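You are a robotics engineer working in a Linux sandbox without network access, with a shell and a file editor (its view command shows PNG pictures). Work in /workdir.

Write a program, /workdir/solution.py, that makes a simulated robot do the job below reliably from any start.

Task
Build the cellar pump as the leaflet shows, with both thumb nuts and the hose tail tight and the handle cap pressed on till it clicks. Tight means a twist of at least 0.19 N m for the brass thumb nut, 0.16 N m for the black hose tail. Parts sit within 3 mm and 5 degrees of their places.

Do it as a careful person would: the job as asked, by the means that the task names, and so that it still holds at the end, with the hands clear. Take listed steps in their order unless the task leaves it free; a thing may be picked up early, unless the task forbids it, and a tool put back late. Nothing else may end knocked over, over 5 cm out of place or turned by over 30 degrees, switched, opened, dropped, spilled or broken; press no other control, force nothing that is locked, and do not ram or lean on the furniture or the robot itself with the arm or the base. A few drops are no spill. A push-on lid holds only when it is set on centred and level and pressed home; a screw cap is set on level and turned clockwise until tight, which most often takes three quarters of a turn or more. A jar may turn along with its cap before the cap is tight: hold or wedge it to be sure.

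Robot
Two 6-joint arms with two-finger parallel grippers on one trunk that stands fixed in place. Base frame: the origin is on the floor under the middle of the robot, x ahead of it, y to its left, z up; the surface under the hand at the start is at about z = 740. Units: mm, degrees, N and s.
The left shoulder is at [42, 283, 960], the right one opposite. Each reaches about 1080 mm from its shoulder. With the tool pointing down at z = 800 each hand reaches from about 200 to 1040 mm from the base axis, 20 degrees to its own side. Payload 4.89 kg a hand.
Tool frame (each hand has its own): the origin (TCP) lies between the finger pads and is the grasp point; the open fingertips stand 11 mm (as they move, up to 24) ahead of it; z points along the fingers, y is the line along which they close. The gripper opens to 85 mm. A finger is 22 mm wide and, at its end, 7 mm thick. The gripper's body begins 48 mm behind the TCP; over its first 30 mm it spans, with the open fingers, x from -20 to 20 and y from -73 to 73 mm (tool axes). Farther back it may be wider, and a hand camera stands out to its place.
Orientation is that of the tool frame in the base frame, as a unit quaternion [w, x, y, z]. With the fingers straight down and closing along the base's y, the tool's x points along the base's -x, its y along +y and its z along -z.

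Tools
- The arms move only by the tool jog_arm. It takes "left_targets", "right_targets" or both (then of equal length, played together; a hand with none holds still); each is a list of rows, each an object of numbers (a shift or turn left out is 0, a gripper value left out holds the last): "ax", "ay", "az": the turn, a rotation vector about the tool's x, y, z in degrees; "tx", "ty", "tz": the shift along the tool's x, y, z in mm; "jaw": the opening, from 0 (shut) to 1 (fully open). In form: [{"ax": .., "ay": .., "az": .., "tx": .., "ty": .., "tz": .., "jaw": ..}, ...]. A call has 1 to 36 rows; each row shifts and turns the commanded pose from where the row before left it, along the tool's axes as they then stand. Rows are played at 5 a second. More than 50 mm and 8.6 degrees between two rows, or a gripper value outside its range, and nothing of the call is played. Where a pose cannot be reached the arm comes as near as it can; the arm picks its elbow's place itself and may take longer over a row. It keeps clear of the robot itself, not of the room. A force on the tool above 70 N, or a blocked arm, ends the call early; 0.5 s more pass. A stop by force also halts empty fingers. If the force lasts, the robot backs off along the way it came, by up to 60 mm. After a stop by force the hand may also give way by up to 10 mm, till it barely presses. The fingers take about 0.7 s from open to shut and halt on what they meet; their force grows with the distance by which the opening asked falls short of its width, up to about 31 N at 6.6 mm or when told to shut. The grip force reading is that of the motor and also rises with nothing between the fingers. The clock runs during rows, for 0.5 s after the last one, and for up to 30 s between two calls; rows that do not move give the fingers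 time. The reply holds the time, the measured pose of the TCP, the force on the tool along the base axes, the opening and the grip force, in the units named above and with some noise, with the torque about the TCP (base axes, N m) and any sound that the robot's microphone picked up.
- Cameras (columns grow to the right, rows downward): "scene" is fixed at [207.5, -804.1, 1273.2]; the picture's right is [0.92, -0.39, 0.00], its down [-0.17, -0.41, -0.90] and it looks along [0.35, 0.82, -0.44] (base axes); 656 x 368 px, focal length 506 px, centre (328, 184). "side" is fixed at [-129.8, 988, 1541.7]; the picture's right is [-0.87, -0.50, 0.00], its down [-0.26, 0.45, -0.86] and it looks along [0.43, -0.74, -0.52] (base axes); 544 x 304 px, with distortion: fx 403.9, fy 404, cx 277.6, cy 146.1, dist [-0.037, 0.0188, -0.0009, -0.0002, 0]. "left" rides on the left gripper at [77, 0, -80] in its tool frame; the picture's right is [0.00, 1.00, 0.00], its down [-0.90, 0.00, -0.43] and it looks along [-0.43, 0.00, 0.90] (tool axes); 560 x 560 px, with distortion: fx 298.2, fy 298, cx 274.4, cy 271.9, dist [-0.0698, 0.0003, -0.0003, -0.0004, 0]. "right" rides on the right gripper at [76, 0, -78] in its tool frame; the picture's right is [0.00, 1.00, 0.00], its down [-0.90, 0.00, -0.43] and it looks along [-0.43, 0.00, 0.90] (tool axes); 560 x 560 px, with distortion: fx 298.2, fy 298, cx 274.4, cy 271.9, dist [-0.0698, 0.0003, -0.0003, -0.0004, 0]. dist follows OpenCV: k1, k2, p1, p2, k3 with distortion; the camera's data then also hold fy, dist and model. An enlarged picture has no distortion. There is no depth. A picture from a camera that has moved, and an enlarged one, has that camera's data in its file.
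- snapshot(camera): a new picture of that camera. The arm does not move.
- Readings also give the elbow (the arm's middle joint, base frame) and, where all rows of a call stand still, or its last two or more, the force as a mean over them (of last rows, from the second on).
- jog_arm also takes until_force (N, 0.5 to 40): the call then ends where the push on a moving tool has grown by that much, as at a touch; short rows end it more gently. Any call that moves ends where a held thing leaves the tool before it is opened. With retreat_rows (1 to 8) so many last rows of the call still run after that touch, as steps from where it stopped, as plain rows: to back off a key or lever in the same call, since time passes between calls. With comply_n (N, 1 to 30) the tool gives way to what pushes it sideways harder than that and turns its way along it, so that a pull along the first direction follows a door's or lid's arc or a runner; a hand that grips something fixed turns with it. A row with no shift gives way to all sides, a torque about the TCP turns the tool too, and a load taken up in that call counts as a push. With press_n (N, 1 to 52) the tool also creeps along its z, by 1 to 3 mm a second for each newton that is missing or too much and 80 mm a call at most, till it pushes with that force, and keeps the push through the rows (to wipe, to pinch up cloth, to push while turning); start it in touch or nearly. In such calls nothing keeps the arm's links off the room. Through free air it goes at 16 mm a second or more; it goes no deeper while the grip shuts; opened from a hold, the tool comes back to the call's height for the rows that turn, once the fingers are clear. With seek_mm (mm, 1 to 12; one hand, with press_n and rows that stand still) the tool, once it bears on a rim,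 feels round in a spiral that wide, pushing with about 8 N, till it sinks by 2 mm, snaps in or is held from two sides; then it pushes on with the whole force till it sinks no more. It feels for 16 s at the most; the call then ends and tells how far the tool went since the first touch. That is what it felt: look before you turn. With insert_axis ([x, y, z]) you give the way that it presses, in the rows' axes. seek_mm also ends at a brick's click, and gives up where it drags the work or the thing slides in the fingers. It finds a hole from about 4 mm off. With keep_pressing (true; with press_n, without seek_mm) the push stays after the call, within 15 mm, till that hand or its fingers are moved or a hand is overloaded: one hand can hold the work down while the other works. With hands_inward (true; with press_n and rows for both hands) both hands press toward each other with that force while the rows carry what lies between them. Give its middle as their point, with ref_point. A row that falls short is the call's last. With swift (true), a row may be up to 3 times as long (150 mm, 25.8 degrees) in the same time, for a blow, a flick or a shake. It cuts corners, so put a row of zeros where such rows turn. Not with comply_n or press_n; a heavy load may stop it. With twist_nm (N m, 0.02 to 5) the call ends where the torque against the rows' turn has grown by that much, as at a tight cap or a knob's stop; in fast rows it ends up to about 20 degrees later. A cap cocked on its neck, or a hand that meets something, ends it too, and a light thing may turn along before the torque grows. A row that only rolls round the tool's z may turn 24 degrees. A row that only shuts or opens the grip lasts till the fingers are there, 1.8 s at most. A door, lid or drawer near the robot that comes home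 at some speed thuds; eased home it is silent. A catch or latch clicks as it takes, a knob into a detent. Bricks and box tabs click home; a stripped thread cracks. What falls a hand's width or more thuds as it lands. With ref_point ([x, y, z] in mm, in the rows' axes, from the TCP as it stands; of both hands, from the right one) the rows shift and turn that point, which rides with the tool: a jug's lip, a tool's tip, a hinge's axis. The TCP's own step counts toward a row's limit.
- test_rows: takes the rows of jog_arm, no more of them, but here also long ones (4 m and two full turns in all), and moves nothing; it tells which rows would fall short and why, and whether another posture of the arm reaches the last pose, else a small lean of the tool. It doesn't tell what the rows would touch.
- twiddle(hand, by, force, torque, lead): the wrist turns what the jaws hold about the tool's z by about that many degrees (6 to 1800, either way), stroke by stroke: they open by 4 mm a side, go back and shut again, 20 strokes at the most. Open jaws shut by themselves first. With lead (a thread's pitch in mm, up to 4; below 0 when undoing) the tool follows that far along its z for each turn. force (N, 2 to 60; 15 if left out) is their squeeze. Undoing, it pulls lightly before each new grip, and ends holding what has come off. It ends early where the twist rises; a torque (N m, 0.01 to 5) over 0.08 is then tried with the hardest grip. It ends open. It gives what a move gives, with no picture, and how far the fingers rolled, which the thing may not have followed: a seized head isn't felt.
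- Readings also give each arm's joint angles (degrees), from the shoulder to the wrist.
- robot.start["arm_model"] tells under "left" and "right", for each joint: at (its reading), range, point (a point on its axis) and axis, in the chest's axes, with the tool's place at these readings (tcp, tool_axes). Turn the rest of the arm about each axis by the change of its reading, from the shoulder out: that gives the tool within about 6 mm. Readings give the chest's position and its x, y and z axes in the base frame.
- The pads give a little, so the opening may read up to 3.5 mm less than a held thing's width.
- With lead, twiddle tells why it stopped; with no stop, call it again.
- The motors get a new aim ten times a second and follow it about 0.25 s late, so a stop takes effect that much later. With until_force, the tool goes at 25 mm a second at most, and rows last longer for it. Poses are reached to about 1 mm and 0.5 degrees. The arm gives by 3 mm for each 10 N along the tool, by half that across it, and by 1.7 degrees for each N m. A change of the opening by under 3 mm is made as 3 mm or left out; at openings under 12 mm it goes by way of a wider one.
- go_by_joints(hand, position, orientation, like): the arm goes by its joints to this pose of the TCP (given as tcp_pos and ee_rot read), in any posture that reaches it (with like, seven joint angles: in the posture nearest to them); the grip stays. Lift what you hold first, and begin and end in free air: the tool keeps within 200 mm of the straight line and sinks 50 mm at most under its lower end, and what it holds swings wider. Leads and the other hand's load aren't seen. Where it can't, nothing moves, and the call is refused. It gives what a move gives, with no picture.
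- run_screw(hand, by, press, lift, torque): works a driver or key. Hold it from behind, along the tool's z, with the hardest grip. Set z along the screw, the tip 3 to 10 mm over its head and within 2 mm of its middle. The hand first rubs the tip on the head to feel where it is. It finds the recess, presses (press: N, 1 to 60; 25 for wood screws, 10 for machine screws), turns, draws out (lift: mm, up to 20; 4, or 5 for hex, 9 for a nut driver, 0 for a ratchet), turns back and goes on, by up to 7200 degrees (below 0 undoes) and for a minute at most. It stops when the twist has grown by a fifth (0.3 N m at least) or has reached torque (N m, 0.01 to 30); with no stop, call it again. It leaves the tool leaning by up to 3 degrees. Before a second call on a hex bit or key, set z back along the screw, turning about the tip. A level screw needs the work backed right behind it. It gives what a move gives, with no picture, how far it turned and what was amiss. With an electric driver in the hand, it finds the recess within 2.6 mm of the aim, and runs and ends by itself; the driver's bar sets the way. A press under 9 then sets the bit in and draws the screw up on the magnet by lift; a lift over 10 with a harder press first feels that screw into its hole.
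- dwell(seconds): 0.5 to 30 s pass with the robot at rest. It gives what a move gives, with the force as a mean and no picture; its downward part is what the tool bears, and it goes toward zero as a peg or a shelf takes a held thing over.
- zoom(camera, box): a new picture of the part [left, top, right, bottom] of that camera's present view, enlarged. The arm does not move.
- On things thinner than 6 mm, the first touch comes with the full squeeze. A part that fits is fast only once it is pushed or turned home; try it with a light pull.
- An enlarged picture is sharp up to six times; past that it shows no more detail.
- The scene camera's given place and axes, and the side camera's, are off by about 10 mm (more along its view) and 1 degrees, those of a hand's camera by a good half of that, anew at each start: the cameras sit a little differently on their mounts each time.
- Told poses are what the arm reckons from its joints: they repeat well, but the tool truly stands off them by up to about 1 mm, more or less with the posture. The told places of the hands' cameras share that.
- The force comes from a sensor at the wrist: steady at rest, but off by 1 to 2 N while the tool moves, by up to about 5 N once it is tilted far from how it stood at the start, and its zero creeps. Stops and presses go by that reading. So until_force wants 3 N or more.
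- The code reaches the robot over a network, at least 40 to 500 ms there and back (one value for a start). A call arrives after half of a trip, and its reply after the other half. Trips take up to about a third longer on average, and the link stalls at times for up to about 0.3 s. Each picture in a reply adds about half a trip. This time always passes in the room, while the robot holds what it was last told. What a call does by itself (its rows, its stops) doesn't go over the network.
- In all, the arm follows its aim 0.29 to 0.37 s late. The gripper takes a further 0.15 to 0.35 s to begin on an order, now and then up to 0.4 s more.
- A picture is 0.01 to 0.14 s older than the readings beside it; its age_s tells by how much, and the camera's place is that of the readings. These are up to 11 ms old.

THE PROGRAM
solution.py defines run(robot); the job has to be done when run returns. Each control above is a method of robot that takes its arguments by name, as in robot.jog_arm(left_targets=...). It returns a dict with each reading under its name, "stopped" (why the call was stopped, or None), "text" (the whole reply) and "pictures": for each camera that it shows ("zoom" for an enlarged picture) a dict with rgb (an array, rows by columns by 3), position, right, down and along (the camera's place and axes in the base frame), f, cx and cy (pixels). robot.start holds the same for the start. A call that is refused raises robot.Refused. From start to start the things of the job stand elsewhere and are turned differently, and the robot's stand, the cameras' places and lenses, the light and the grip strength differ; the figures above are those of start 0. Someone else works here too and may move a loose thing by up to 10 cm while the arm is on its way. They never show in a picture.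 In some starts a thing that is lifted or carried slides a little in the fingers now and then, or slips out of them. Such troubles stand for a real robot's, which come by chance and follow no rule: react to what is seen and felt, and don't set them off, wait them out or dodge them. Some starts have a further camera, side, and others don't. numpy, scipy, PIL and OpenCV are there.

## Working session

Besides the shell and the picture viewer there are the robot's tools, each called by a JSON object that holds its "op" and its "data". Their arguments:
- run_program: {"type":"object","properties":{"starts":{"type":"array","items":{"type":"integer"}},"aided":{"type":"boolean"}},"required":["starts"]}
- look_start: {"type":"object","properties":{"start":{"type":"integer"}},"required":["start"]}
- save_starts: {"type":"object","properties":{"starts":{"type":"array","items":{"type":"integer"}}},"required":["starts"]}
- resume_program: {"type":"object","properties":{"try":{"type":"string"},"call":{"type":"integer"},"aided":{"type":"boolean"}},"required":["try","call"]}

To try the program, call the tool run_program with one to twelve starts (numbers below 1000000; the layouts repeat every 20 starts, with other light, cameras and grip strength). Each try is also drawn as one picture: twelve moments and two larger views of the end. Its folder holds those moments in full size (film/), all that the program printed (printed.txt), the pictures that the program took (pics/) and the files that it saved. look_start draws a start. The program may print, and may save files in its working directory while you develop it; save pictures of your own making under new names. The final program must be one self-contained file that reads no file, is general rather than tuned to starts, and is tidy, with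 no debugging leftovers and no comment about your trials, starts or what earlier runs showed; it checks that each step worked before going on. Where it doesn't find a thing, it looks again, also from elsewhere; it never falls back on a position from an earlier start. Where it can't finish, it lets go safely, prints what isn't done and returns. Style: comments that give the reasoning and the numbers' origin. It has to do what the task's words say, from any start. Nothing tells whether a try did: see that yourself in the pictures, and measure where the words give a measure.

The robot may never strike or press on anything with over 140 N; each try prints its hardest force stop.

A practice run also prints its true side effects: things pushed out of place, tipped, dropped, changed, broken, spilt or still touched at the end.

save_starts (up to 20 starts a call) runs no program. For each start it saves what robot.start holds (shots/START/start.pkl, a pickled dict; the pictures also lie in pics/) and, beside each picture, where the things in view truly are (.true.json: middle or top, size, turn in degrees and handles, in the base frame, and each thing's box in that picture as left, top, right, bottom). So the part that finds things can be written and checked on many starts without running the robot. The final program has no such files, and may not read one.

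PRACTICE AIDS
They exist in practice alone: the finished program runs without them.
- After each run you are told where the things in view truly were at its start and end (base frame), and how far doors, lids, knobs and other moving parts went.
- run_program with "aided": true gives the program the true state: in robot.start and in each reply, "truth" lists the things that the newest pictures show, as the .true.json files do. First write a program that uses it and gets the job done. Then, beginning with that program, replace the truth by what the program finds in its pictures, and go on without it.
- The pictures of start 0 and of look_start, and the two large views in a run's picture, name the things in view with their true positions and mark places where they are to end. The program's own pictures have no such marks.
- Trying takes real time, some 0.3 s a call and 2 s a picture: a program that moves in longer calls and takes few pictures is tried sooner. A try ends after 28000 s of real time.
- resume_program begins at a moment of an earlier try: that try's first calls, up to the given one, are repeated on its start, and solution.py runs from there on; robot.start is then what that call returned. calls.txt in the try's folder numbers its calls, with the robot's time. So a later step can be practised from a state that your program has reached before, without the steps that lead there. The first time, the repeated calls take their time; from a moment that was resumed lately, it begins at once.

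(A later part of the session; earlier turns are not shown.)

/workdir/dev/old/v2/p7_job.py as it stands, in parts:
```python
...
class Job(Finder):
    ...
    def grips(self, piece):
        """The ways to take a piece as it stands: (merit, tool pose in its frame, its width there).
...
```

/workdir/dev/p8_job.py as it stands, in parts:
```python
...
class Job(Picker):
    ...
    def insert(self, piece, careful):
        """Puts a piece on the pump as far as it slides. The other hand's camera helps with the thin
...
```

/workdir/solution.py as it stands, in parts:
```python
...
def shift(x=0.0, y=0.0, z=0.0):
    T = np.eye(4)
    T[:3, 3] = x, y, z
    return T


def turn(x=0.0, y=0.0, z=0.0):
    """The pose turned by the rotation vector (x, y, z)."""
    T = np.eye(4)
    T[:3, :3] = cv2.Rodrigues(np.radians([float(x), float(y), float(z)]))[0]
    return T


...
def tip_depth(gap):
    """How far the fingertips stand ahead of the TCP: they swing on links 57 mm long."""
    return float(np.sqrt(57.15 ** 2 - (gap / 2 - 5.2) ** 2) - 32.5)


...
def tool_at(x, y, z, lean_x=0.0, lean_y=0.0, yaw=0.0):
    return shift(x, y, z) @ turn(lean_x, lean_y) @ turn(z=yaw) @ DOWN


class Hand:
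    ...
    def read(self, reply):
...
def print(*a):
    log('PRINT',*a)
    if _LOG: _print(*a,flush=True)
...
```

```bash
cd /workdir; mkdir -p dev/old/v12 && cp dev/head.py dev/p*.py dev/old/v12/; python3 dev/build.py final; awk 'length>120{print FILENAME": "FNR": "length}' solution.py; cat dev/head.py dev/p1_geom.py dev/p7_screw.py
```

```text
2062 lines
solution.py: 1587: 121
"""Builds the cellar pump in the leaflet's order: strainer, casing, shaft, impeller, seal, motor,
two thumb nuts, poppet, hose tail and handle cap.

Each part has a model of simple solids, whose edges are fitted to enlarged pictures from the hands'
cameras. The same fit finds a part on the bench, tells how it sits in the fingers and checks it on
its seat. The fits are good to half a millimetre once each camera has been calibrated on the pump's
foot. Parts are lowered by feel; one that lies is passed to the other hand, which stands it up.
A step that goes wrong is taken up again from a new look."""

from copy import copy
from functools import lru_cache
from itertools import islice, product

import cv2
import numpy as np
from numpy.linalg import inv, norm
from scipy.optimize import least_squares
from scipy.spatial.transform import Rotation
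# ------------------------------------------------------------------ poses (4 x 4, mm and degrees)

UP = np.array([0.0, 0.0, 1.0])


def unit(v):
    v = np.asarray(v, float)
    return v / np.maximum(norm(v, axis=-1, keepdims=True), 1e-12)


def shift(x=0.0, y=0.0, z=0.0):
    T = np.eye(4)
    T[:3, 3] = x, y, z
    return T


def turn(x=0.0, y=0.0, z=0.0):
    """The pose turned by the rotation vector (x, y, z)."""
    T = np.eye(4)
    T[:3, :3] = cv2.Rodrigues(np.radians([float(x), float(y), float(z)]))[0]
    return T


def rotvec(T):
    return Rotation.from_matrix(T[:3, :3]).as_rotvec(degrees=True)


def place(T, points):
    return np.asarray(points, float) @ T[:3, :3].T + T[:3, 3]


def angle(a, b):
    return float(np.degrees(np.arctan2(norm(np.cross(a, b)), np.dot(a, b))))


def swing(a, b):
    """The shortest turn that takes direction a to direction b."""
    axis = np.cross(a, b)
    if norm(axis) < 1e-9:
        axis = np.cross(a, [0.6, 0.8, 0.0])
    return turn(*unit(axis) * angle(a, b))


def about(point, T):
    """The turn T carried out about a point."""
    return shift(*point) @ T @ shift(*-np.asarray(point, float))


def heading(v):
    return float(np.degrees(np.arctan2(v[1], v[0])))


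def wrap(a, period=360.0):
    return (a + period / 2) % period - period / 2


def best_first(choices):
    """Sorts tuples that begin with their merit."""
    return sorted(choices, key=lambda choice: -choice[0])


def best_of(choices):
    return best_first(choices)[0]


# ------------------------------------------------------------------ shapes


def segment(a, b, step):
    """Points along a straight edge, and its direction at each."""
    a, b = np.asarray(a, float), np.asarray(b, float)
    n = max(1, round(norm(b - a) / step))
    return a + np.outer((np.arange(n) + 0.5) / n, b - a), np.tile(unit(b - a), (n, 1))


class Lathe:
    """A turned solid: outer and inner profile as (radius, height) pairs from the bottom up.
    Its rims between the two `dull` heights do not show in pictures."""

    CELL = 0.125  # mm to a cell of the distance table over radius and height

    def __init__(self, outer, inner=(), at=np.eye(4), dull=(0, 0)):
        self.outer, self.inner = np.array(outer, float), np.array(inner, float).reshape(-1, 2)
        self.at, self.back = at, inv(at)
        self.rims = [(r, z) for r, z in np.vstack([self.outer, self.inner]) if not dull[0] < z < dull[1]]
        self.low = np.array([0.0, self.outer[0, 1] - 2])
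        self.high = self.outer.max(0) + 2
        closing = self.inner[::-1] if len(self.inner) else self.outer[[-1, 0]] * [0, 1]
        section = np.zeros(((self.high - self.low) / self.CELL + 2).astype(int)[::-1], np.uint8)
        corners = (np.vstack([self.outer, closing]) - self.low) / self.CELL
        cv2.fillPoly(section, [np.round(corners).astype(np.int32)], 1)
        out, deep = (cv2.distanceTransform(m, cv2.DIST_L2, 5) for m in (1 - section, section))
        self.table = (out - np.maximum(deep - 1, 0)) * self.CELL

    def distance(self, points):
        p = place(self.back, points)
        r, z = np.hypot(p[..., 0], p[..., 1]), p[..., 2]
        rc, zc = np.minimum(r, self.high[0]), np.clip(z, self.low[1], self.high[1])
        cell = self.table[((zc - self.low[1]) / self.CELL + 0.5).astype(int),
                          (rc / self.CELL + 0.5).astype(int)]
        return cell + np.hypot(r - rc, z - zc)

    def edges(self, eye, step):
        """Its rims, and the outlines of its walls as seen from the eye."""
        ex, ey, ez = place(self.back, eye)
        found = []
        for r, z in self.rims:
            a = np.linspace(0, 2 * np.pi, max(10, round(2 * np.pi * r / step)), endpoint=False)
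            c, s = np.cos(a), np.sin(a)
            found.append((np.c_[r * c, r * s, np.full(len(a), z)], np.c_[-s, c, 0 * a]))
        for (r0, z0), (r1, z1) in zip(self.outer, self.outer[1:]):
            if z1 - z0 > 1.5:
                # The line of sight grazes the cone where its radius at the eye's height
                # equals the eye's distance from the axis along that meridian.
                graze = (r0 + (r1 - r0) * (ez - z0) / (z1 - z0)) / max(np.hypot(ex, ey), 1e-6)
                for side in (-1, 1) if abs(graze) < 0.9 else ():
                    a = np.arctan2(ey, ex) + side * np.arccos(graze)
                    c, s = np.cos(a), np.sin(a)
                    found.append(segment((r0 * c, r0 * s, z0), (r1 * c, r1 * s, z1), step))
        return [(place(self.at, p), t @ self.at[:3, :3].T) for p, t in found]

    def skin(self, step):
        """Points all over its outside."""
        profile = np.vstack([self.outer[:1] * [0, 1], self.outer, self.outer[-1:] * [0, 1]])
        if len(self.inner):
            profile[[0, -1]] = self.inner[[0, -1]]
        rings = np.vstack([profile] + [segment(a, b, step)[0] for a, b in zip(profile, profile[1:])
                                       if norm(b - a) > step])
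        return place(self.at, [(r * np.cos(a), r * np.sin(a), z) for r, z in rings
                               for a in np.linspace(0, 2 * np.pi, int(2 * np.pi * r / step) + 2)])


class Prism:
    """A convex outline (anticlockwise) drawn up from one height to another."""

    def __init__(self, outline, low, high, at=np.eye(4), sides=None):
        self.outline, self.low, self.high = np.array(outline, float), low, high
        self.at, self.back = at, inv(at)
        self.sides = list(zip(self.outline, np.roll(self.outline, -1, 0)))
        along = unit([b - a for a, b in self.sides])
        self.normals = np.c_[along[:, 1], -along[:, 0]]
        self.offsets = (self.normals * self.outline).sum(1)
        self.shown = self.sides if sides is None else [self.sides[i] for i in sides]

    def distance(self, points):
        x, y, z = np.moveaxis(place(self.back, points), -1, 0)
        far = np.maximum(self.low - z, z - self.high)
        for (nx, ny), offset in zip(self.normals, self.offsets):
            far = np.maximum(far, x * nx + y * ny - offset)
        return far

    def edges(self, eye, step):
        found = [segment((*a, z), (*b, z), step) for z in (self.low, self.high) for a, b in self.shown]
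        return [(place(self.at, p), t @ self.at[:3, :3].T) for p, t in found]

    def skin(self, step):
        """Points all over its sides."""
        rim = np.vstack([self.outline] + [segment(a, b, step)[0] for a, b in self.sides])
        heights = np.linspace(self.low, self.high, int((self.high - self.low) / step) + 2)
        return place(self.at, [(x, y, z) for x, y in rim for z in heights])


class Placed:
    """Solids that stand at a pose, as one solid."""

    def __init__(self, solids, at):
        self.solids, self.at, self.back = solids, at, inv(at)

    def distance(self, points):
        return distance(self.solids, place(self.back, points))

    def edges(self, eye, step):
        points, tangents = edges(self.solids, place(self.back, eye), step)
        return [(place(self.at, points), tangents @ self.at[:3, :3].T)]

    def skin(self, step):
        return place(self.at, skin(self.solids, step))


def box(x0, x1, y0, y1, z0, z1, sides=None):
    (x0, x1), (y0, y1) = sorted((x0, x1)), sorted((y0, y1))
    return Prism([(x0, y0), (x1, y0), (x1, y1), (x0, y1)], z0, z1, sides=sides)


def tube(outer, inner, low, high, x=0.0, y=0.0):
    bore = [(inner, low), (inner, high)] if inner else ()
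    return Lathe([(outer, low), (outer, high)], bore, shift(x, y))


def rod(a, b, radius):
    a, b = np.array(a, float), np.array(b, float)
    return Lathe([(radius, 0), (radius, norm(b - a))], at=shift(*a) @ swing(UP, b - a), dull=(-np.inf, np.inf))


def distance(solids, points):
    """About how far each point is from the nearest of the solids; below 0 inside."""
    return np.min([solid.distance(points) for solid in solids], axis=0)


def skin(solids, step):
    return np.vstack([solid.skin(step) for solid in solids])


def edges(solids, eye, step):
    found = [edge for solid in solids for edge in solid.edges(eye, step)]
    return np.vstack([p for p, _ in found]), np.vstack([t for _, t in found])


def hidden(solids, points, eye):
    """Which points the solids hide from the eye. Each line of sight is walked in steps as long
    as the free room round it, and of 0.7 mm at least."""
    ray, left = unit(eye - points), norm(eye - points, axis=1)
    gone, blocked = np.full(len(points), 0.7), np.zeros(len(points), bool)
    live = np.arange(len(points))
    for count in range(40):
        if not len(live):
            break
        room = distance(solids, points[live] + ray[live] * gone[live, None])
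        blocked[live] = room < -0.15
        gone[live] += np.maximum(room, 0.7 + 0.1 * count)
        live = live[~blocked[live] & (gone[live] < left[live])]
    return blocked
# ------------------------------------------------------------------ screwing by hand


class Screwing:
    """A hand that turns a piece on its thread, stroke by stroke, as the motor beside it leaves
    the fingers only 40 degrees either way from broadside."""

    STROKE = 77.0  # three swift rows

    def __init__(self, hand, piece, broadside):
        self.hand, self.piece = hand, piece
        self.tip, self.width = piece.wrench
        self.lead = piece.pitch * self.STROKE / 360  # the mm that a stroke takes it down
        self.first = broadside + self.STROKE / 2  # the tool's yaw where a stroke begins
        self.base = piece.rest[:3, 3].copy()  # the middle of its underside, as this arm reckons
        self.felt = False  # whether the fingers have felt where its axis is
        self.left = None  # the mm of thread that are left
        self.zero = None  # the twist sensor's reading with the fingers open

    def pose(self, share, higher=0.0):
        """The tool's pose at this share of a stroke; it sinks with the thread."""
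        height = self.tip + tip_depth(self.width) + higher - share * self.lead
        return tool_at(*self.base + UP * height, yaw=self.first - share * self.STROKE)

    def above(self):
        return self.pose(0.5, self.piece.part.height - self.tip + 25)

    def in_reach(self):
        return all(self.hand.reach(T) is not None for T in (self.pose(0), self.pose(1), self.above()))

    def place(self, base, left):
        """Takes in what a picture shows. Once the fingers have felt the axis, they know it better."""
        self.base, self.left = np.r_[self.base[:2] if self.felt else base[:2], base[2]], left

    def strokes_left(self):
        """How many brisk strokes the thread has room for. The pictures may be out by 1.5 mm, and the
        tail, which binds within 15 degrees, would get 0.8 N m from one too many."""
        return int((self.left - 1.5 * (self.piece.part is TAIL)) / self.lead)

    def sink(self, share):
        sunk = np.clip(self.left + 0.5, 0, share * self.lead)
        self.base[2] -= sunk
        self.left -= sunk

    def twist(self):
        return self.hand.torque[2] - self.zero

    def come_down(self):
        stopped = self.hand.feel(6, (self.pose(0.5, 20), 8), (self.pose(0.5), 4))
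        if stopped and self.hand.tool[2, 3] > self.pose(0.5, 2)[2, 3]:
            raise Trouble(f'the fingers met something on their way to the {self.piece.name}')
        # One reading is good to about 0.015 N m.
        self.zero = np.mean([self.hand.torque[2]] + [self.hand.jog([STILL])[f'{self.hand.side}_ft_torque'][2]
                                                     for _ in range(3)])

    def new_grip(self, start):
        """The rows that open the fingers, swing them back and shut them. A row that does nothing
        but open or shut lasts till they are there, so they never drag the piece back."""
        share = wrap(self.first - posture(start)[5]) / self.STROKE
        back = [self.pose(each) for each in np.linspace(share, 0, 4 if share < 1.002 else 5)[1:]]
        return [opening(self.width + 6), *self.hand.rows_through(back, start), opening(0)]

    def play(self, rows):
        """Plays rows that end with the piece held, and shifts the axis toward where the fingers
        feel no push from the side."""
        reply = self.hand.jog(rows + [STILL], swift=True)
        if reply['stopped']:
            raise Trouble(f"the {self.piece.name} could not be turned: {reply['stopped']}")
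        if not self.hand.holds(self.width):
            raise Trouble(f'the {self.piece.name} is not between the fingers')
        across = self.hand.tool[:3, 1]
        self.base += across * (self.hand.force @ across) * GIVE[1] * 0.6
        self.felt = True

    def spin(self, strokes):
        """Brisk strokes, three to a call. Tells whether the piece resists at the end of them."""
        for first in range(0, strokes, 3):
            rows, at = [], self.hand.aim
            for _ in range(min(3, strokes - first)):
                turning = [self.pose(share) for share in (1 / 3, 2 / 3, 1)]
                rows += self.new_grip(at) + self.hand.rows_through(turning, self.pose(0))
                self.sink(1)
                at = turning[-1]
            self.play(rows)
            log('  spun', self.hand.tool[:3, 3], self.hand.force, self.twist(), self.hand.gap)
            if self.twist() > self.piece.twist:
                break
        return self.twist() > 0.06

    def stroke(self, twist):
        """One slow stroke from a new grip; tells whether it was stopped by a twist of so many N m."""
        hand = self.hand
        self.play(self.new_grip(hand.aim) + [STILL])
        rows = hand.rows_through([self.pose(share) for share in np.arange(1, 13) / 12])
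        stopped = hand.jog(rows + [STILL], twist_nm=float(max(0.08, twist - self.twist())))['stopped']
        self.sink(wrap(self.first - posture(hand.tool)[5]) / self.STROKE)
        log('  stroke', twist, 'done', wrap(self.first - posture(hand.tool)[5]), 'now', self.twist(), hand.force, hand.gap, bool(stopped))
        return bool(stopped) and 'torque' in stopped

    def probe(self, enough):
        """The most twist that the piece is felt to stand, as a mean of two readings, up to about `enough`
        N m. From a new grip the hand turns on by a few degrees at a time, over one of the twelve
        corners, on which the fingers hold best. It does not pause, as they creep under load."""
        self.play(self.new_grip(self.hand.aim) + [STILL])
        turned = most = 0
        while turned < 45 and most <= enough:
            before = self.twist()
            turned += 2 if before > 0.12 else 4
            self.hand.jog(self.hand.rows_through([self.pose(turned / self.STROKE)]))
            most = max(most, (before + self.twist()) / 2)
            log('  probe', turned, self.twist(), self.hand.force)
        return most

    def tighten(self, gentle):
        """Turns on till the twist is more than that asked by four times the sensor's noise, or just
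        clear of it where weak fingers have long given no more. Tells whether it got so far."""
        tight, bound = self.piece.twist, 0
        for count in range(24 if gentle else 12):  # for 5 mm of thread or more
            # Slipping fingers may end a brisk stroke between two corners, where they feel nothing.
            binds = self.stroke(tight) if gentle else (self.spin(3) or count > 2)
            if binds:
                enough = tight + (0.06 if bound < 2 else 0.025)
                most = self.twist() if self.twist() > tight + 0.06 else self.probe(enough)
                bound += most > 0.12
                if most > enough or bound == 6:
                    return most > enough
        raise Trouble(f'the {self.piece.name} turns without binding')

    def let_go(self):
        self.hand.jaws(self.width + 8, self.pose(0.5), self.above())
```

```bash
cd /workdir; cat dev/p3_vision.py; python3 -m pyflakes solution.py 2>&1 | head
```

```text
# ------------------------------------------------------------------ pictures and model fitting


def gradients(rgb, blur):
    """The products xx, xy and yy of a picture's slopes. The root lifts the faint edges within black parts."""
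    smooth = cv2.GaussianBlur(np.sqrt(rgb.astype(np.float32) + 20) * 20, (0, 0), blur)
    gx = cv2.Sobel(smooth, cv2.CV_32F, 1, 0, scale=0.125)
    gy = cv2.Sobel(smooth, cv2.CV_32F, 0, 1, scale=0.125)
    return np.dstack([(gx * gx).mean(2), (gx * gy).mean(2), (gy * gy).mean(2)])


class View:
    """One undistorted picture with its camera's pose (x right, y down, z along the view)."""

    def __init__(self, picture, correction=np.eye(4)):
        self.told = np.eye(4)
        axes = np.column_stack([picture['right'], picture['down'], picture['along']])
        self.told[:3, :3] = Rotation.from_matrix(axes).as_matrix()
        self.told[:3, 3] = picture['position']
        self.camera = self.told @ correction
        # Pixel i covers i to i + 1 in the camera's data; arrays index its middle.
        self.f, self.centre = picture['f'], np.array([picture['cx'], picture['cy']]) - 0.5
        self.rgb = np.ascontiguousarray(picture['rgb'])
        self.size = np.array(self.rgb.shape[1::-1])
        self.tensor = gradients(self.rgb, 1.0)
        self.grain = float(np.sqrt(np.median(self.tensor[..., 0] + self.tensor[..., 2])))

    @property
    def eye(self):
        return self.camera[:3, 3]

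    def pixels(self, points):
        p = place(inv(self.camera), points)
        return self.centre + self.f * p[..., :2] / np.maximum(p[..., 2:], 1e-3)

    def scale(self, point):
        """Pixels to the millimetre at this point."""
        return self.f / place(inv(self.camera), point)[2]

    def shows(self, points, border=3):
        uv = self.pixels(points)
        return ((uv > border) & (uv < self.size - 1 - border)).all(-1)

    def on_plane(self, pixel, z):
        ray = self.camera[:3, :3] @ np.r_[(np.asarray(pixel) - self.centre) / self.f, 1.0]
        return self.eye + ray * (z - self.eye[2]) / ray[2]

    def seen_edges(self, solids, T, step, screens=()):
        """The model's edge points and directions, in its own frame, that this picture can show."""
        eye = place(inv(T), self.eye)
        points, tangents = edges(solids, eye, step)
        keep = self.shows(place(T, points))
        for others, at in [(solids, T), *screens]:
            local = inv(at) @ T
            keep[keep] = ~hidden(others, place(local, points[keep]), place(local, eye))
        return points[keep], tangents[keep]

    def normals(self, points, tangents):
        along = unit(self.pixels(points + 0.1 * tangents) - self.pixels(points))
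        return np.c_[-along[:, 1], along[:, 0]]

    def strength(self, uv, normals):
        """How much more the picture changes across an edge than along it, at these pixels."""
        uv = uv.astype(np.float32)
        xx, xy, yy = np.moveaxis(cv2.remap(self.tensor, uv[..., 0], uv[..., 1], cv2.INTER_LINEAR), -1, 0)
        nx, ny = normals[:, :1], normals[:, 1:]
        across = np.maximum(xx * nx * nx + 2 * xy * nx * ny + yy * ny * ny, 0)
        return np.sqrt(across) - 2 * np.sqrt(np.maximum(xx + yy - across, 0))

    def match(self, points, tangents, sigma):
        """For each model point the offset (px) to the picture's edges within about sigma (px),
        how sure that is (0 to 1), and the change of the offset with the point's place."""
        uv, normals = self.pixels(points), self.normals(points, tangents)
        offsets = np.arange(-np.ceil(3 * sigma + 1), np.ceil(3 * sigma + 1) + 1)
        s = self.strength(uv[:, None] + normals[:, None] * offsets[:, None], normals)
        left, middle, right = s[:, :-2], s[:, 1:-1], s[:, 2:]
        peak = (middle > left) & (middle >= right) & (middle > 0)
        where = offsets[1:-1] + 0.5 * (left - right) / np.minimum(left - 2 * middle + right, -1e-6)
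        where = np.where(peak, where, 0)
        clear = middle ** 2 / (middle ** 2 + (2.5 * self.grain + 0.4) ** 2)
        weight = peak * clear * np.exp(-0.5 * (where / sigma) ** 2)
        p = place(inv(self.camera), points)
        slope = np.c_[normals, -(normals * p[:, :2]).sum(1) / p[:, 2]] * (self.f / p[:, 2:])
        return ((weight * where).sum(1) / (weight.sum(1) + 1e-9), weight.max(1),
                slope @ self.camera[:3, :3].T)

    def evenness(self, solids, T, screens):
        """How well the model's edges are borne out in their worst direction, as a share of how well
        they are on the whole."""
        scale = self.scale(T[:3, 3])
        points, tangents = self.seen_edges(solids, T, max(0.6, 3.5 / scale), screens)
        if len(points) < 6:
            return 0.0
        points, tangents = place(T, points), tangents @ T[:3, :3].T
        _, sure, _ = self.match(points, tangents, max(0.2 * scale, 0.9))
        ways = np.radians(np.arange(0, 180, 10))
        weights = (self.normals(points, tangents) @ [np.cos(ways), np.sin(ways)]) ** 2 + 0.05
        return float((sure @ weights / weights.sum(0)).min() / (sure.mean() + 1e-9))


# One picture tells little of a thing's distance and lean, and clutter draws a fit astray. So each
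# is held to what the thing can do, in mm along three axes and degrees about them:
LEVEL = ((8, 8, 0.2), (0.1, 0.1, 8))  # slide and turn on what it stands on,
RESTING = ((3, 3, 1), 4)  # also lean a little,
FREE = (2, 3)  # be a little off in any way,
GUIDED = ((0.5, 0.5, 3), (1.5, 1.5, 3))  # stay high on the pump,
PINCHED = ((0.5, 0.4, 2), (0.5, 2, 1))  # slide and swing between the pads (tool axes).


def fit(solids, T, views, reach, trust, screens=(), axes=np.eye(3)):
    """Moves a model from pose T till its edges lie on those in the views.

    Edges are first sought about `reach` mm round the model's, then ever closer. `trust` tells
    how far (mm, degrees; one number or one for each of the axes) the true pose may be from T, and
    holds what the views leave open.
    Gives the pose and the share of the model's edges that each view bears out."""
    start = T
    root = np.kron(np.eye(2), axes) / np.concatenate([np.broadcast_to(each, 3) for each in trust])
    stiffness = root @ root.T
    sigmas = np.geomspace(reach, 0.2, int(2.5 * np.log(reach / 0.2)) + 2)
    for stage, sigma in enumerate(sigmas):
        if stage % 3 == 0:
            steps = [max(0.6, 3.5 / view.scale(T[:3, 3])) for view in views]
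            seen = [view.seen_edges(solids, T, step, screens) for view, step in zip(views, steps)]
            if sum(len(points) for points, _ in seen) < 12:
                return T, [0.0] * len(views)
            middle = np.vstack([points for points, _ in seen]).mean(0)
        for _ in range(3):
            pivot = place(T, middle)
            normal = stiffness.copy()
            pull = stiffness @ np.r_[place(start, middle) - pivot, rotvec(start @ inv(T))]
            support = []
            for view, step, (points, tangents) in zip(views, steps, seen):
                if len(points) < 6:
                    support.append(0.0)
                    continue
                points, scale = place(T, points), view.scale(pivot)
                offset, sure, slope = view.match(points, tangents @ T[:3, :3].T, max(sigma * scale, 0.9))
                rows = np.c_[slope, np.radians(np.cross(points - pivot, slope))]
                # Each 5 mm of edge counts as one measurement, good to 0.1 mm plus 0.3 px.
                weight = sure * step / 5 / ((0.1 + 0.3 * sigma) * scale + 0.3) ** 2
                normal += rows.T @ (rows * weight[:, None])
                pull += rows.T @ (weight * offset)
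                support.append(float(sure.mean()))
            move = np.linalg.solve(normal, pull)
            T = shift(*move[:3]) @ about(pivot, turn(*move[3:])) @ T
    return T, support


# Hue (degrees), saturation, and brightness against the picture's upper quartile, each from and to. They
# are wide, for any light; the wood has hues of 28 to 43 and a saturation of 0.4 at most.
COLOURS = {'yellow': (40, 70, 0.5, 1, 0.3, 9), 'brass': (28, 100, 0.22, 1, 0.2, 9),
           'red': (335, 375, 0.3, 1, 0.1, 9), 'green': (95, 170, 0.25, 1, 0.2, 9),
           'blue': (205, 240, 0.45, 1, 0.3, 9), 'black': (0, 360, 0, 0.5, 0, 0.65),
           'steel': (0, 360, 0, 0.33, 0.4, 9), 'white': (0, 360, 0, 0.25, 0.8, 9)}


@lru_cache(maxsize=None)
def outline(part, azimuth, elevation):
    """A part's visible edge points and their directions, as seen from afar."""
    eye = part.middle + place(turn(z=azimuth) @ turn(y=-elevation), [450, 0, 0])
    points, tangents = edges(part.solids, eye, max(2.0, part.radius / 8))
    seen = ~hidden(part.solids, points, eye)
    return points[seen], tangents[seen]


class Sketch:
    """A view at about a pixel to the millimetre, as maps of colours and of edges in eight
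    directions, over which the outline of a part can be slid. The hand's own fingers are left out."""

    def __init__(self, view, hand):
        self.view, self.shrink = view, min(1.0, 1.1 / view.scale(view.on_plane(view.size / 2, TABLE)))
        rgb = cv2.resize(view.rgb, None, fx=self.shrink, fy=self.shrink, interpolation=cv2.INTER_AREA)
        self.size = np.array(rgb.shape[1::-1])
        self.open = 1 - self.cover([place(hand.tool, solid.skin(100)) for solid in fingers(round(hand.gap))[1:]])
        self.smooth = cv2.blur(rgb, (2, 2)).astype(np.float32) / 255
        self.hsv = cv2.cvtColor(self.smooth, cv2.COLOR_RGB2HSV)
        self.hsv[..., 2] /= np.percentile(self.hsv[..., 2], 75)
        xx, xy, yy = np.moveaxis(gradients(rgb, 0.8), -1, 0)
        floor = 2 * np.sqrt(np.median(xx + yy)) + 2.5
        maps = []
        for a in np.arange(8, dtype=np.float32) * np.pi / 8:
            across = np.maximum(xx * np.cos(a) ** 2 + xy * np.sin(2 * a) + yy * np.sin(a) ** 2, 0)
            edge = np.maximum(np.sqrt(across) - 1.2 * np.sqrt(np.maximum(xx + yy - across, 0)), 0) ** 2
            maps.append(cv2.GaussianBlur(cv2.dilate(edge / (edge + floor ** 2), np.ones((3, 3))), (0, 0), 1.0))
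        # Clutter, which has edges every way, counts for less.
        self.maps = (np.array(maps) - 0.5 * np.mean(maps, axis=0)) * self.open
        self.masks = {}

    def pixels(self, points):
        return (self.view.pixels(points) + 0.5) * self.shrink - 0.5

    def cover(self, clouds):
        """A map that is 1 within the outline of each cloud of points."""
        inside = np.zeros(self.size[::-1], np.uint8)
        for points in clouds:
            cv2.fillConvexPoly(inside, cv2.convexHull(np.clip(self.pixels(points), -5000, 5000).astype(np.int32)), 1)
        return inside

    def news(self, before, clouds):
        """A copy that keeps only what has changed since an earlier sketch from the same place, and
        what lies at these clouds of points. The two may be 2 px apart, and differ in exposure."""
        old, near = cv2.resize(before.smooth, tuple(self.size)), np.ones((5, 5))
        old *= np.median(self.smooth / (old + 0.01), axis=(0, 1))
        changed = np.maximum(self.smooth - cv2.dilate(old, near), cv2.erode(old, near) - self.smooth).max(2) > 0.06
        keep = cv2.dilate(cv2.medianBlur(changed.astype(np.uint8), 3) | self.cover(clouds), near, iterations=3)
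        fresh = copy(self)
        fresh.open, fresh.maps, fresh.masks = self.open * keep, self.maps * keep, {}
        return fresh

    def spread(self, points, steps):
        """Rows and columns of these points when they are shifted by each of the steps, both ways."""
        u, v = np.round(self.pixels(points)).astype(int).T
        return (np.clip(v[:, None, None] + steps[:, None], 0, self.size[1] - 1),
                np.clip(u[:, None, None] + steps, 0, self.size[0] - 1))

    def mask(self, colour):
        if colour not in self.masks:
            hue0, hue1, sat0, sat1, value0, value1 = COLOURS[colour]
            hue, sat, value = np.moveaxis(self.hsv, -1, 0)
            self.masks[colour] = self.open * (((hue - hue0) % 360 <= hue1 - hue0) & (sat >= sat0) & (sat <= sat1)
                                              & (value >= value0) & (value <= value1)).astype(np.float32)
        return self.masks[colour]

    def area(self, colour, point, reach):
        """How many square mm of this colour show within `reach` of a point."""
        scale = self.view.scale(point) * self.shrink
        (u0, v0), (u1, v1) = (np.maximum(self.pixels(point) + way * reach * scale, 0).astype(int) for way in (-1, 1))
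        return self.mask(colour)[v0:v1, u0:u1].sum() / scale ** 2

    def coloured(self, part, T, steps=np.array([0])):
        """From 0.2 to 1, how well the picture has a part's colour where it would be."""
        share = self.mask(part.colour)[self.spread(place(T, part.few), steps)].mean(0)
        return np.minimum(1, 0.2 + share / part.share)

    def slide(self, part, T, reach):
        """Slides a part from pose T by up to `reach` mm, on the level, to where its outline and its
        colour suit the picture best. Gives a mark for that (up to about 0.6) and the pose."""
        sight = place(inv(T), self.view.eye) - part.middle
        azimuth, elevation = heading(sight), 10 * round(9 - angle(sight, UP) / 10)
        if part.period:
            points, tangents = outline(part, 20 * round(azimuth % part.period / 20), elevation)
            facing = T @ turn(z=azimuth - azimuth % part.period)
        else:
            points, tangents = outline(part, 0, elevation)
            facing = T @ turn(z=azimuth)
        points, middle = place(facing, points), place(T, part.middle)
        normals = self.view.normals(points, tangents @ facing[:3, :3].T)
        directions = np.round(np.arctan2(normals[:, 1], normals[:, 0]) * 8 / np.pi).astype(int) % 8
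        scale = self.view.scale(middle) * self.shrink
        steps = np.arange(-round(reach * scale), round(reach * scale) + 1, 2 if reach > 8 else 1)
        marks = (self.maps[(directions[:, None, None], *self.spread(points, steps))].mean(0)
                 * self.coloured(part, T, steps))
        row, column = np.unravel_index(marks.argmax(), marks.shape)
        moved = self.view.on_plane(self.view.pixels(middle) + steps[[column, row]] / self.shrink, middle[2])
        T = shift(*moved - middle) @ T
        return marks.max() * self.view.shows(place(T, part.few), 0).mean() ** 2, T


def search(part, sketches, spots, poses, free=lambda T: True):
    """The likeliest poses of a part within 20 mm of these spots. poses(spot) tells how it may lie
    there, and free(T) whether there is room for it."""
    def best(spots, reach, distinct, most):
        found, kept = [], []
        for spot in spots:
            showing = [sketch for sketch in sketches if sketch.view.shows(spot, 0)
                       and sketch.area(part.colour, spot, 20 + part.radius / 2) > part.share * part.area / 4]
            if showing:
                found += [sketch.slide(part, T, reach) for T in poses(spot) for sketch in showing]
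        for mark, T in best_first(found)[:600]:
            if len(kept) == most or kept and mark < 0.6 * kept[0][0]:
                break
            if all((np.array(part.apart(T, other)) > distinct).any() for _, other in kept) and free(T):
                kept.append((mark, T))
        return [T for _, T in kept]

    # Each place is taken up anew, as the ground there may be higher or lower than at the spots.
    return [T for rank, first in enumerate(best(spots, 20, (25, 360), 9))
            for T in best([place(first, part.middle)], 7, (15, 25), max(1, 3 - rank))]
python3.13: No module named pyflakes
```

```bash
cd /workdir; wc -l solution.py; awk 'length>120{print FILENAME":"FNR": "length}' solution.py; grep -n "grips.append((-3 \* higher" -B8 -A6 dev/p8_job.py; ls dev; cat dev/build.py
```

```text
2061 solution.py
solution.py:1587: 121
19-    def grips_within(self, piece, leans):
20-        """The ways to take the seal from whichever face is up. A leaning tool has only a corner of
21-        each pad in the bore, which is then wider for them; the camera is on the high side."""
22-        face = np.eye(4) if piece.pose[2, 2] > 0 else SEAL.flipped(np.eye(4))
23-        grips = []
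24-        for spin, lean, higher in product(np.arange(0, 360, 7.5), leans, (0, 1.2)):
25-            corner, share = np.copysign(11, lean), abs(lean) / 45
26-            width = piece.width + 4.5 * share
27:            grips.append((-3 * higher, face @ tool_at(0, 0, piece.tip + higher, yaw=spin) @ shift(x=(share - 1) * corner)
28-                          @ turn(y=lean) @ shift(x=corner, z=-tip_depth(width)), width))
29-        return grips
30-
31-    def grips_across(self, piece):
32-        """The ways to take one that lies, by its lower end. The camera should be at that end, out of
33-        the other hand's way. One that is upside down is taken aslant, from any side."""
build.py
cal5.pkl
cal6.pkl
cal7.pkl
devlib.py
dims.py
dims2.py
harness.py
head.py
lg.sh
lib0.py
mock.py
mont.py
old
p1_geom.py
p2_parts.py
p3_vision.py
p4_hand.py
p5_bench.py
p6_find.py
p7_screw.py
p8_job.py
sub.py
t_detect.py
t_find.py
t_grip.py
t_lost.py
t_nut.py
t_refind.py
tq.sh
view.py
x
x_arm.py
"""build.py : dev solution.py with the harness; build.py resume RUN LABEL : from a checkpoint; build.py replay RUN UPTO [CKRUN LABEL]; build.py final : the clean program"""
import sys,glob,re,os,pickle
def source(extra=True):
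    fs=['/workdir/dev/head.py']+sorted(glob.glob('/workdir/dev/p[0-9]*.py'))+(sorted(glob.glob('/workdir/dev/y_*.py')) if extra else [])
    return '\n\n\n'.join(open(f).read().strip('\n') for f in fs)+'\n'
def rundir(r): return sorted(glob.glob(f'/workdir/runs/{r}*'),key=len)[0]
def dev(a):
    tape=state=None; upto=0
    if a: tape=rundir(a[1])+'/tape.pkl'
    if a and a[0]=='resume': state=rundir(a[1])+f'/ck_{a[2]}.pkl'
    if a and a[0]=='replay':
        upto=int(a[2])
        if len(a)>3: state=rundir(a[3])+f'/ck_{a[4]}.pkl'
    if state and a[0]=='resume': print('resume at',os.path.basename(rundir(a[1])),'call',pickle.load(open(state,'rb'))['n'])
    return source()+f'\nREPLAY,UPTO,STATE={tape!r},{upto},{state!r}\n'+open('/workdir/dev/harness.py').read()
if __name__=='__main__':
    a=sys.argv[1:]
    if a==['final']:
        s=source(False); s=re.sub(r'^ *(log|checkpoint)\(.*\n','',s,flags=re.M)
    else: s=dev(a)
    compile(s,'solution.py','exec'); open('/workdir/solution.py','w').write(s); print(len(s.split('\n')),'lines')
```

```bash
cd /workdir; python3 - <<'E'
import sys; sys.path.insert(0,'dev')
p='dev/p8_job.py'; s=open(p).read()
old="""            grips.append((-3 * higher, face @ tool_at(0, 0, piece.tip + higher, yaw=spin) @ shift(x=(share - 1) * corner)
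                          @ turn(y=lean) @ shift(x=corner, z=-tip_depth(width)), width))
"""
new="""            tip = face @ tool_at(0, 0, piece.tip + higher, yaw=spin) @ shift(x=(share - 1) * corner)
            grips.append((-3 * higher, tip @ turn(y=lean) @ shift(x=corner, z=-tip_depth(width)), width))
"""
assert s.count(old)==1
open(p,'w').write(s.replace(old,new))
E
python3 dev/build.py final; awk 'length>120{print FILENAME":"FNR": "length}' solution.py
python3 - <<'E'
import ast,re,builtins
src=open('/workdir/solution.py').read()
t=ast.parse(src)
from collections import Counter
words=Counter(re.findall(r'[A-Za-z_]\w*',src))
# defined but mentioned once
for n in ast.walk(t):
    if isinstance(n,(ast.FunctionDef,ast.ClassDef)) and words[n.name]<2: print('unused def',n.name,n.lineno)
loads=Counter(); 
for n in ast.walk(t):
    if isinstance(n,ast.Name) and isinstance(n.ctx,ast.Load): loads[n.id]+=1
    if isinstance(n,ast.Attribute) and isinstance(n.ctx,ast.Load): loads['.'+n.attr]+=1
for n in ast.walk(t):
    if isinstance(n,(ast.FunctionDef,ast.ClassDef)) and not loads[n.name] and not loads['.'+n.name]: print('never loaded',n.name,n.lineno)
    if isinstance(n,ast.Attribute) and isinstance(n.ctx,ast.Store) and not loads['.'+n.attr]: print('attr never read',n.attr,n.lineno)
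    if isinstance(n,(ast.Import,ast.ImportFrom)):
        for a in n.names:
            nm=(a.asname or a.name).split('.')[0]
            if not loads[nm]: print('unused import',nm)
glob=set(dir(builtins))
for n in t.body:
    for m in ast.walk(n) if not isinstance(n,(ast.FunctionDef,ast.ClassDef)) else [n]:
        if isinstance(m,ast.Name) and isinstance(m.ctx,ast.Store):
            glob.add(m.id)
            if not loads[m.id]: print('unused global',m.id,m.lineno)
        if isinstance(m,(ast.FunctionDef,ast.ClassDef)): glob.add(m.name)
        if isinstance(m,(ast.Import,ast.ImportFrom)):
            for a in m.names: glob.add((a.asname or a.name).split('.')[0])
def funcs(n):
    for c in n.body:
        if isinstance(c,ast.FunctionDef): yield c
        elif isinstance(c,ast.ClassDef): yield from funcs(c)
for f in funcs(t):
    st=set(); ld=set(); args=set()
    for m in ast.walk(f):
        if isinstance(m,ast.Name): (st if isinstance(m.ctx,ast.Store) else ld).add(m.id)
        if isinstance(m,ast.arg): args.add(m.arg)
        if isinstance(m,ast.FunctionDef) and m is not f: st.add(m.name)
        if isinstance(m,ast.ExceptHandler) and m.name: st.add(m.name)
    for x in (st|args)-ld-{'_','self'}: print('unused local',f.name,x,f.lineno)
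    for x in ld-st-args-glob: print('UNDEFINED',f.name,x,f.lineno)
E
grep -n -i "log(\|checkpoint\|truth\|open(\|pickle" solution.py | head
```

```text
2062 lines
unused def run 2052
never loaded run 2052
unused local edges eye 172
507:    sigmas = np.geomspace(reach, 0.2, int(2.5 * np.log(reach / 0.2)) + 2)
```

```bash
cd /workdir; sed -n 160,200p solution.py; grep -n "def edges\|\.edges(" solution.py
```

```text
        along = unit([b - a for a, b in self.sides])
        self.normals = np.c_[along[:, 1], -along[:, 0]]
        self.offsets = (self.normals * self.outline).sum(1)
        self.shown = self.sides if sides is None else [self.sides[i] for i in sides]

    def distance(self, points):
        x, y, z = np.moveaxis(place(self.back, points), -1, 0)
        far = np.maximum(self.low - z, z - self.high)
        for (nx, ny), offset in zip(self.normals, self.offsets):
            far = np.maximum(far, x * nx + y * ny - offset)
        return far

    def edges(self, eye, step):
        found = [segment((*a, z), (*b, z), step) for z in (self.low, self.high) for a, b in self.shown]
        return [(place(self.at, p), t @ self.at[:3, :3].T) for p, t in found]

    def skin(self, step):
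        """Points all over its sides."""
        rim = np.vstack([self.outline] + [segment(a, b, step)[0] for a, b in self.sides])
        heights = np.linspace(self.low, self.high, int((self.high - self.low) / step) + 2)
        return place(self.at, [(x, y, z) for x, y in rim for z in heights])


class Placed:
    """Solids that stand at a pose, as one solid."""

    def __init__(self, solids, at):
        self.solids, self.at, self.back = solids, at, inv(at)

    def distance(self, points):
        return distance(self.solids, place(self.back, points))

    def edges(self, eye, step):
        points, tangents = edges(self.solids, place(self.back, eye), step)
        return [(place(self.at, points), tangents @ self.at[:3, :3].T)]

    def skin(self, step):
        return place(self.at, skin(self.solids, step))


def box(x0, x1, y0, y1, z0, z1, sides=None):
123:    def edges(self, eye, step):
172:    def edges(self, eye, step):
192:    def edges(self, eye, step):
224:def edges(solids, eye, step):
225:    found = [edge for solid in solids for edge in solid.edges(eye, step)]
```

```bash
cd /workdir; cp solution.py dev/old/solution_final_b.py; cp dev/p8_job.py dev/old/v12/; md5sum solution.py
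```

```text
5935d886b128f660238b3fe3ec24974f  solution.py
```

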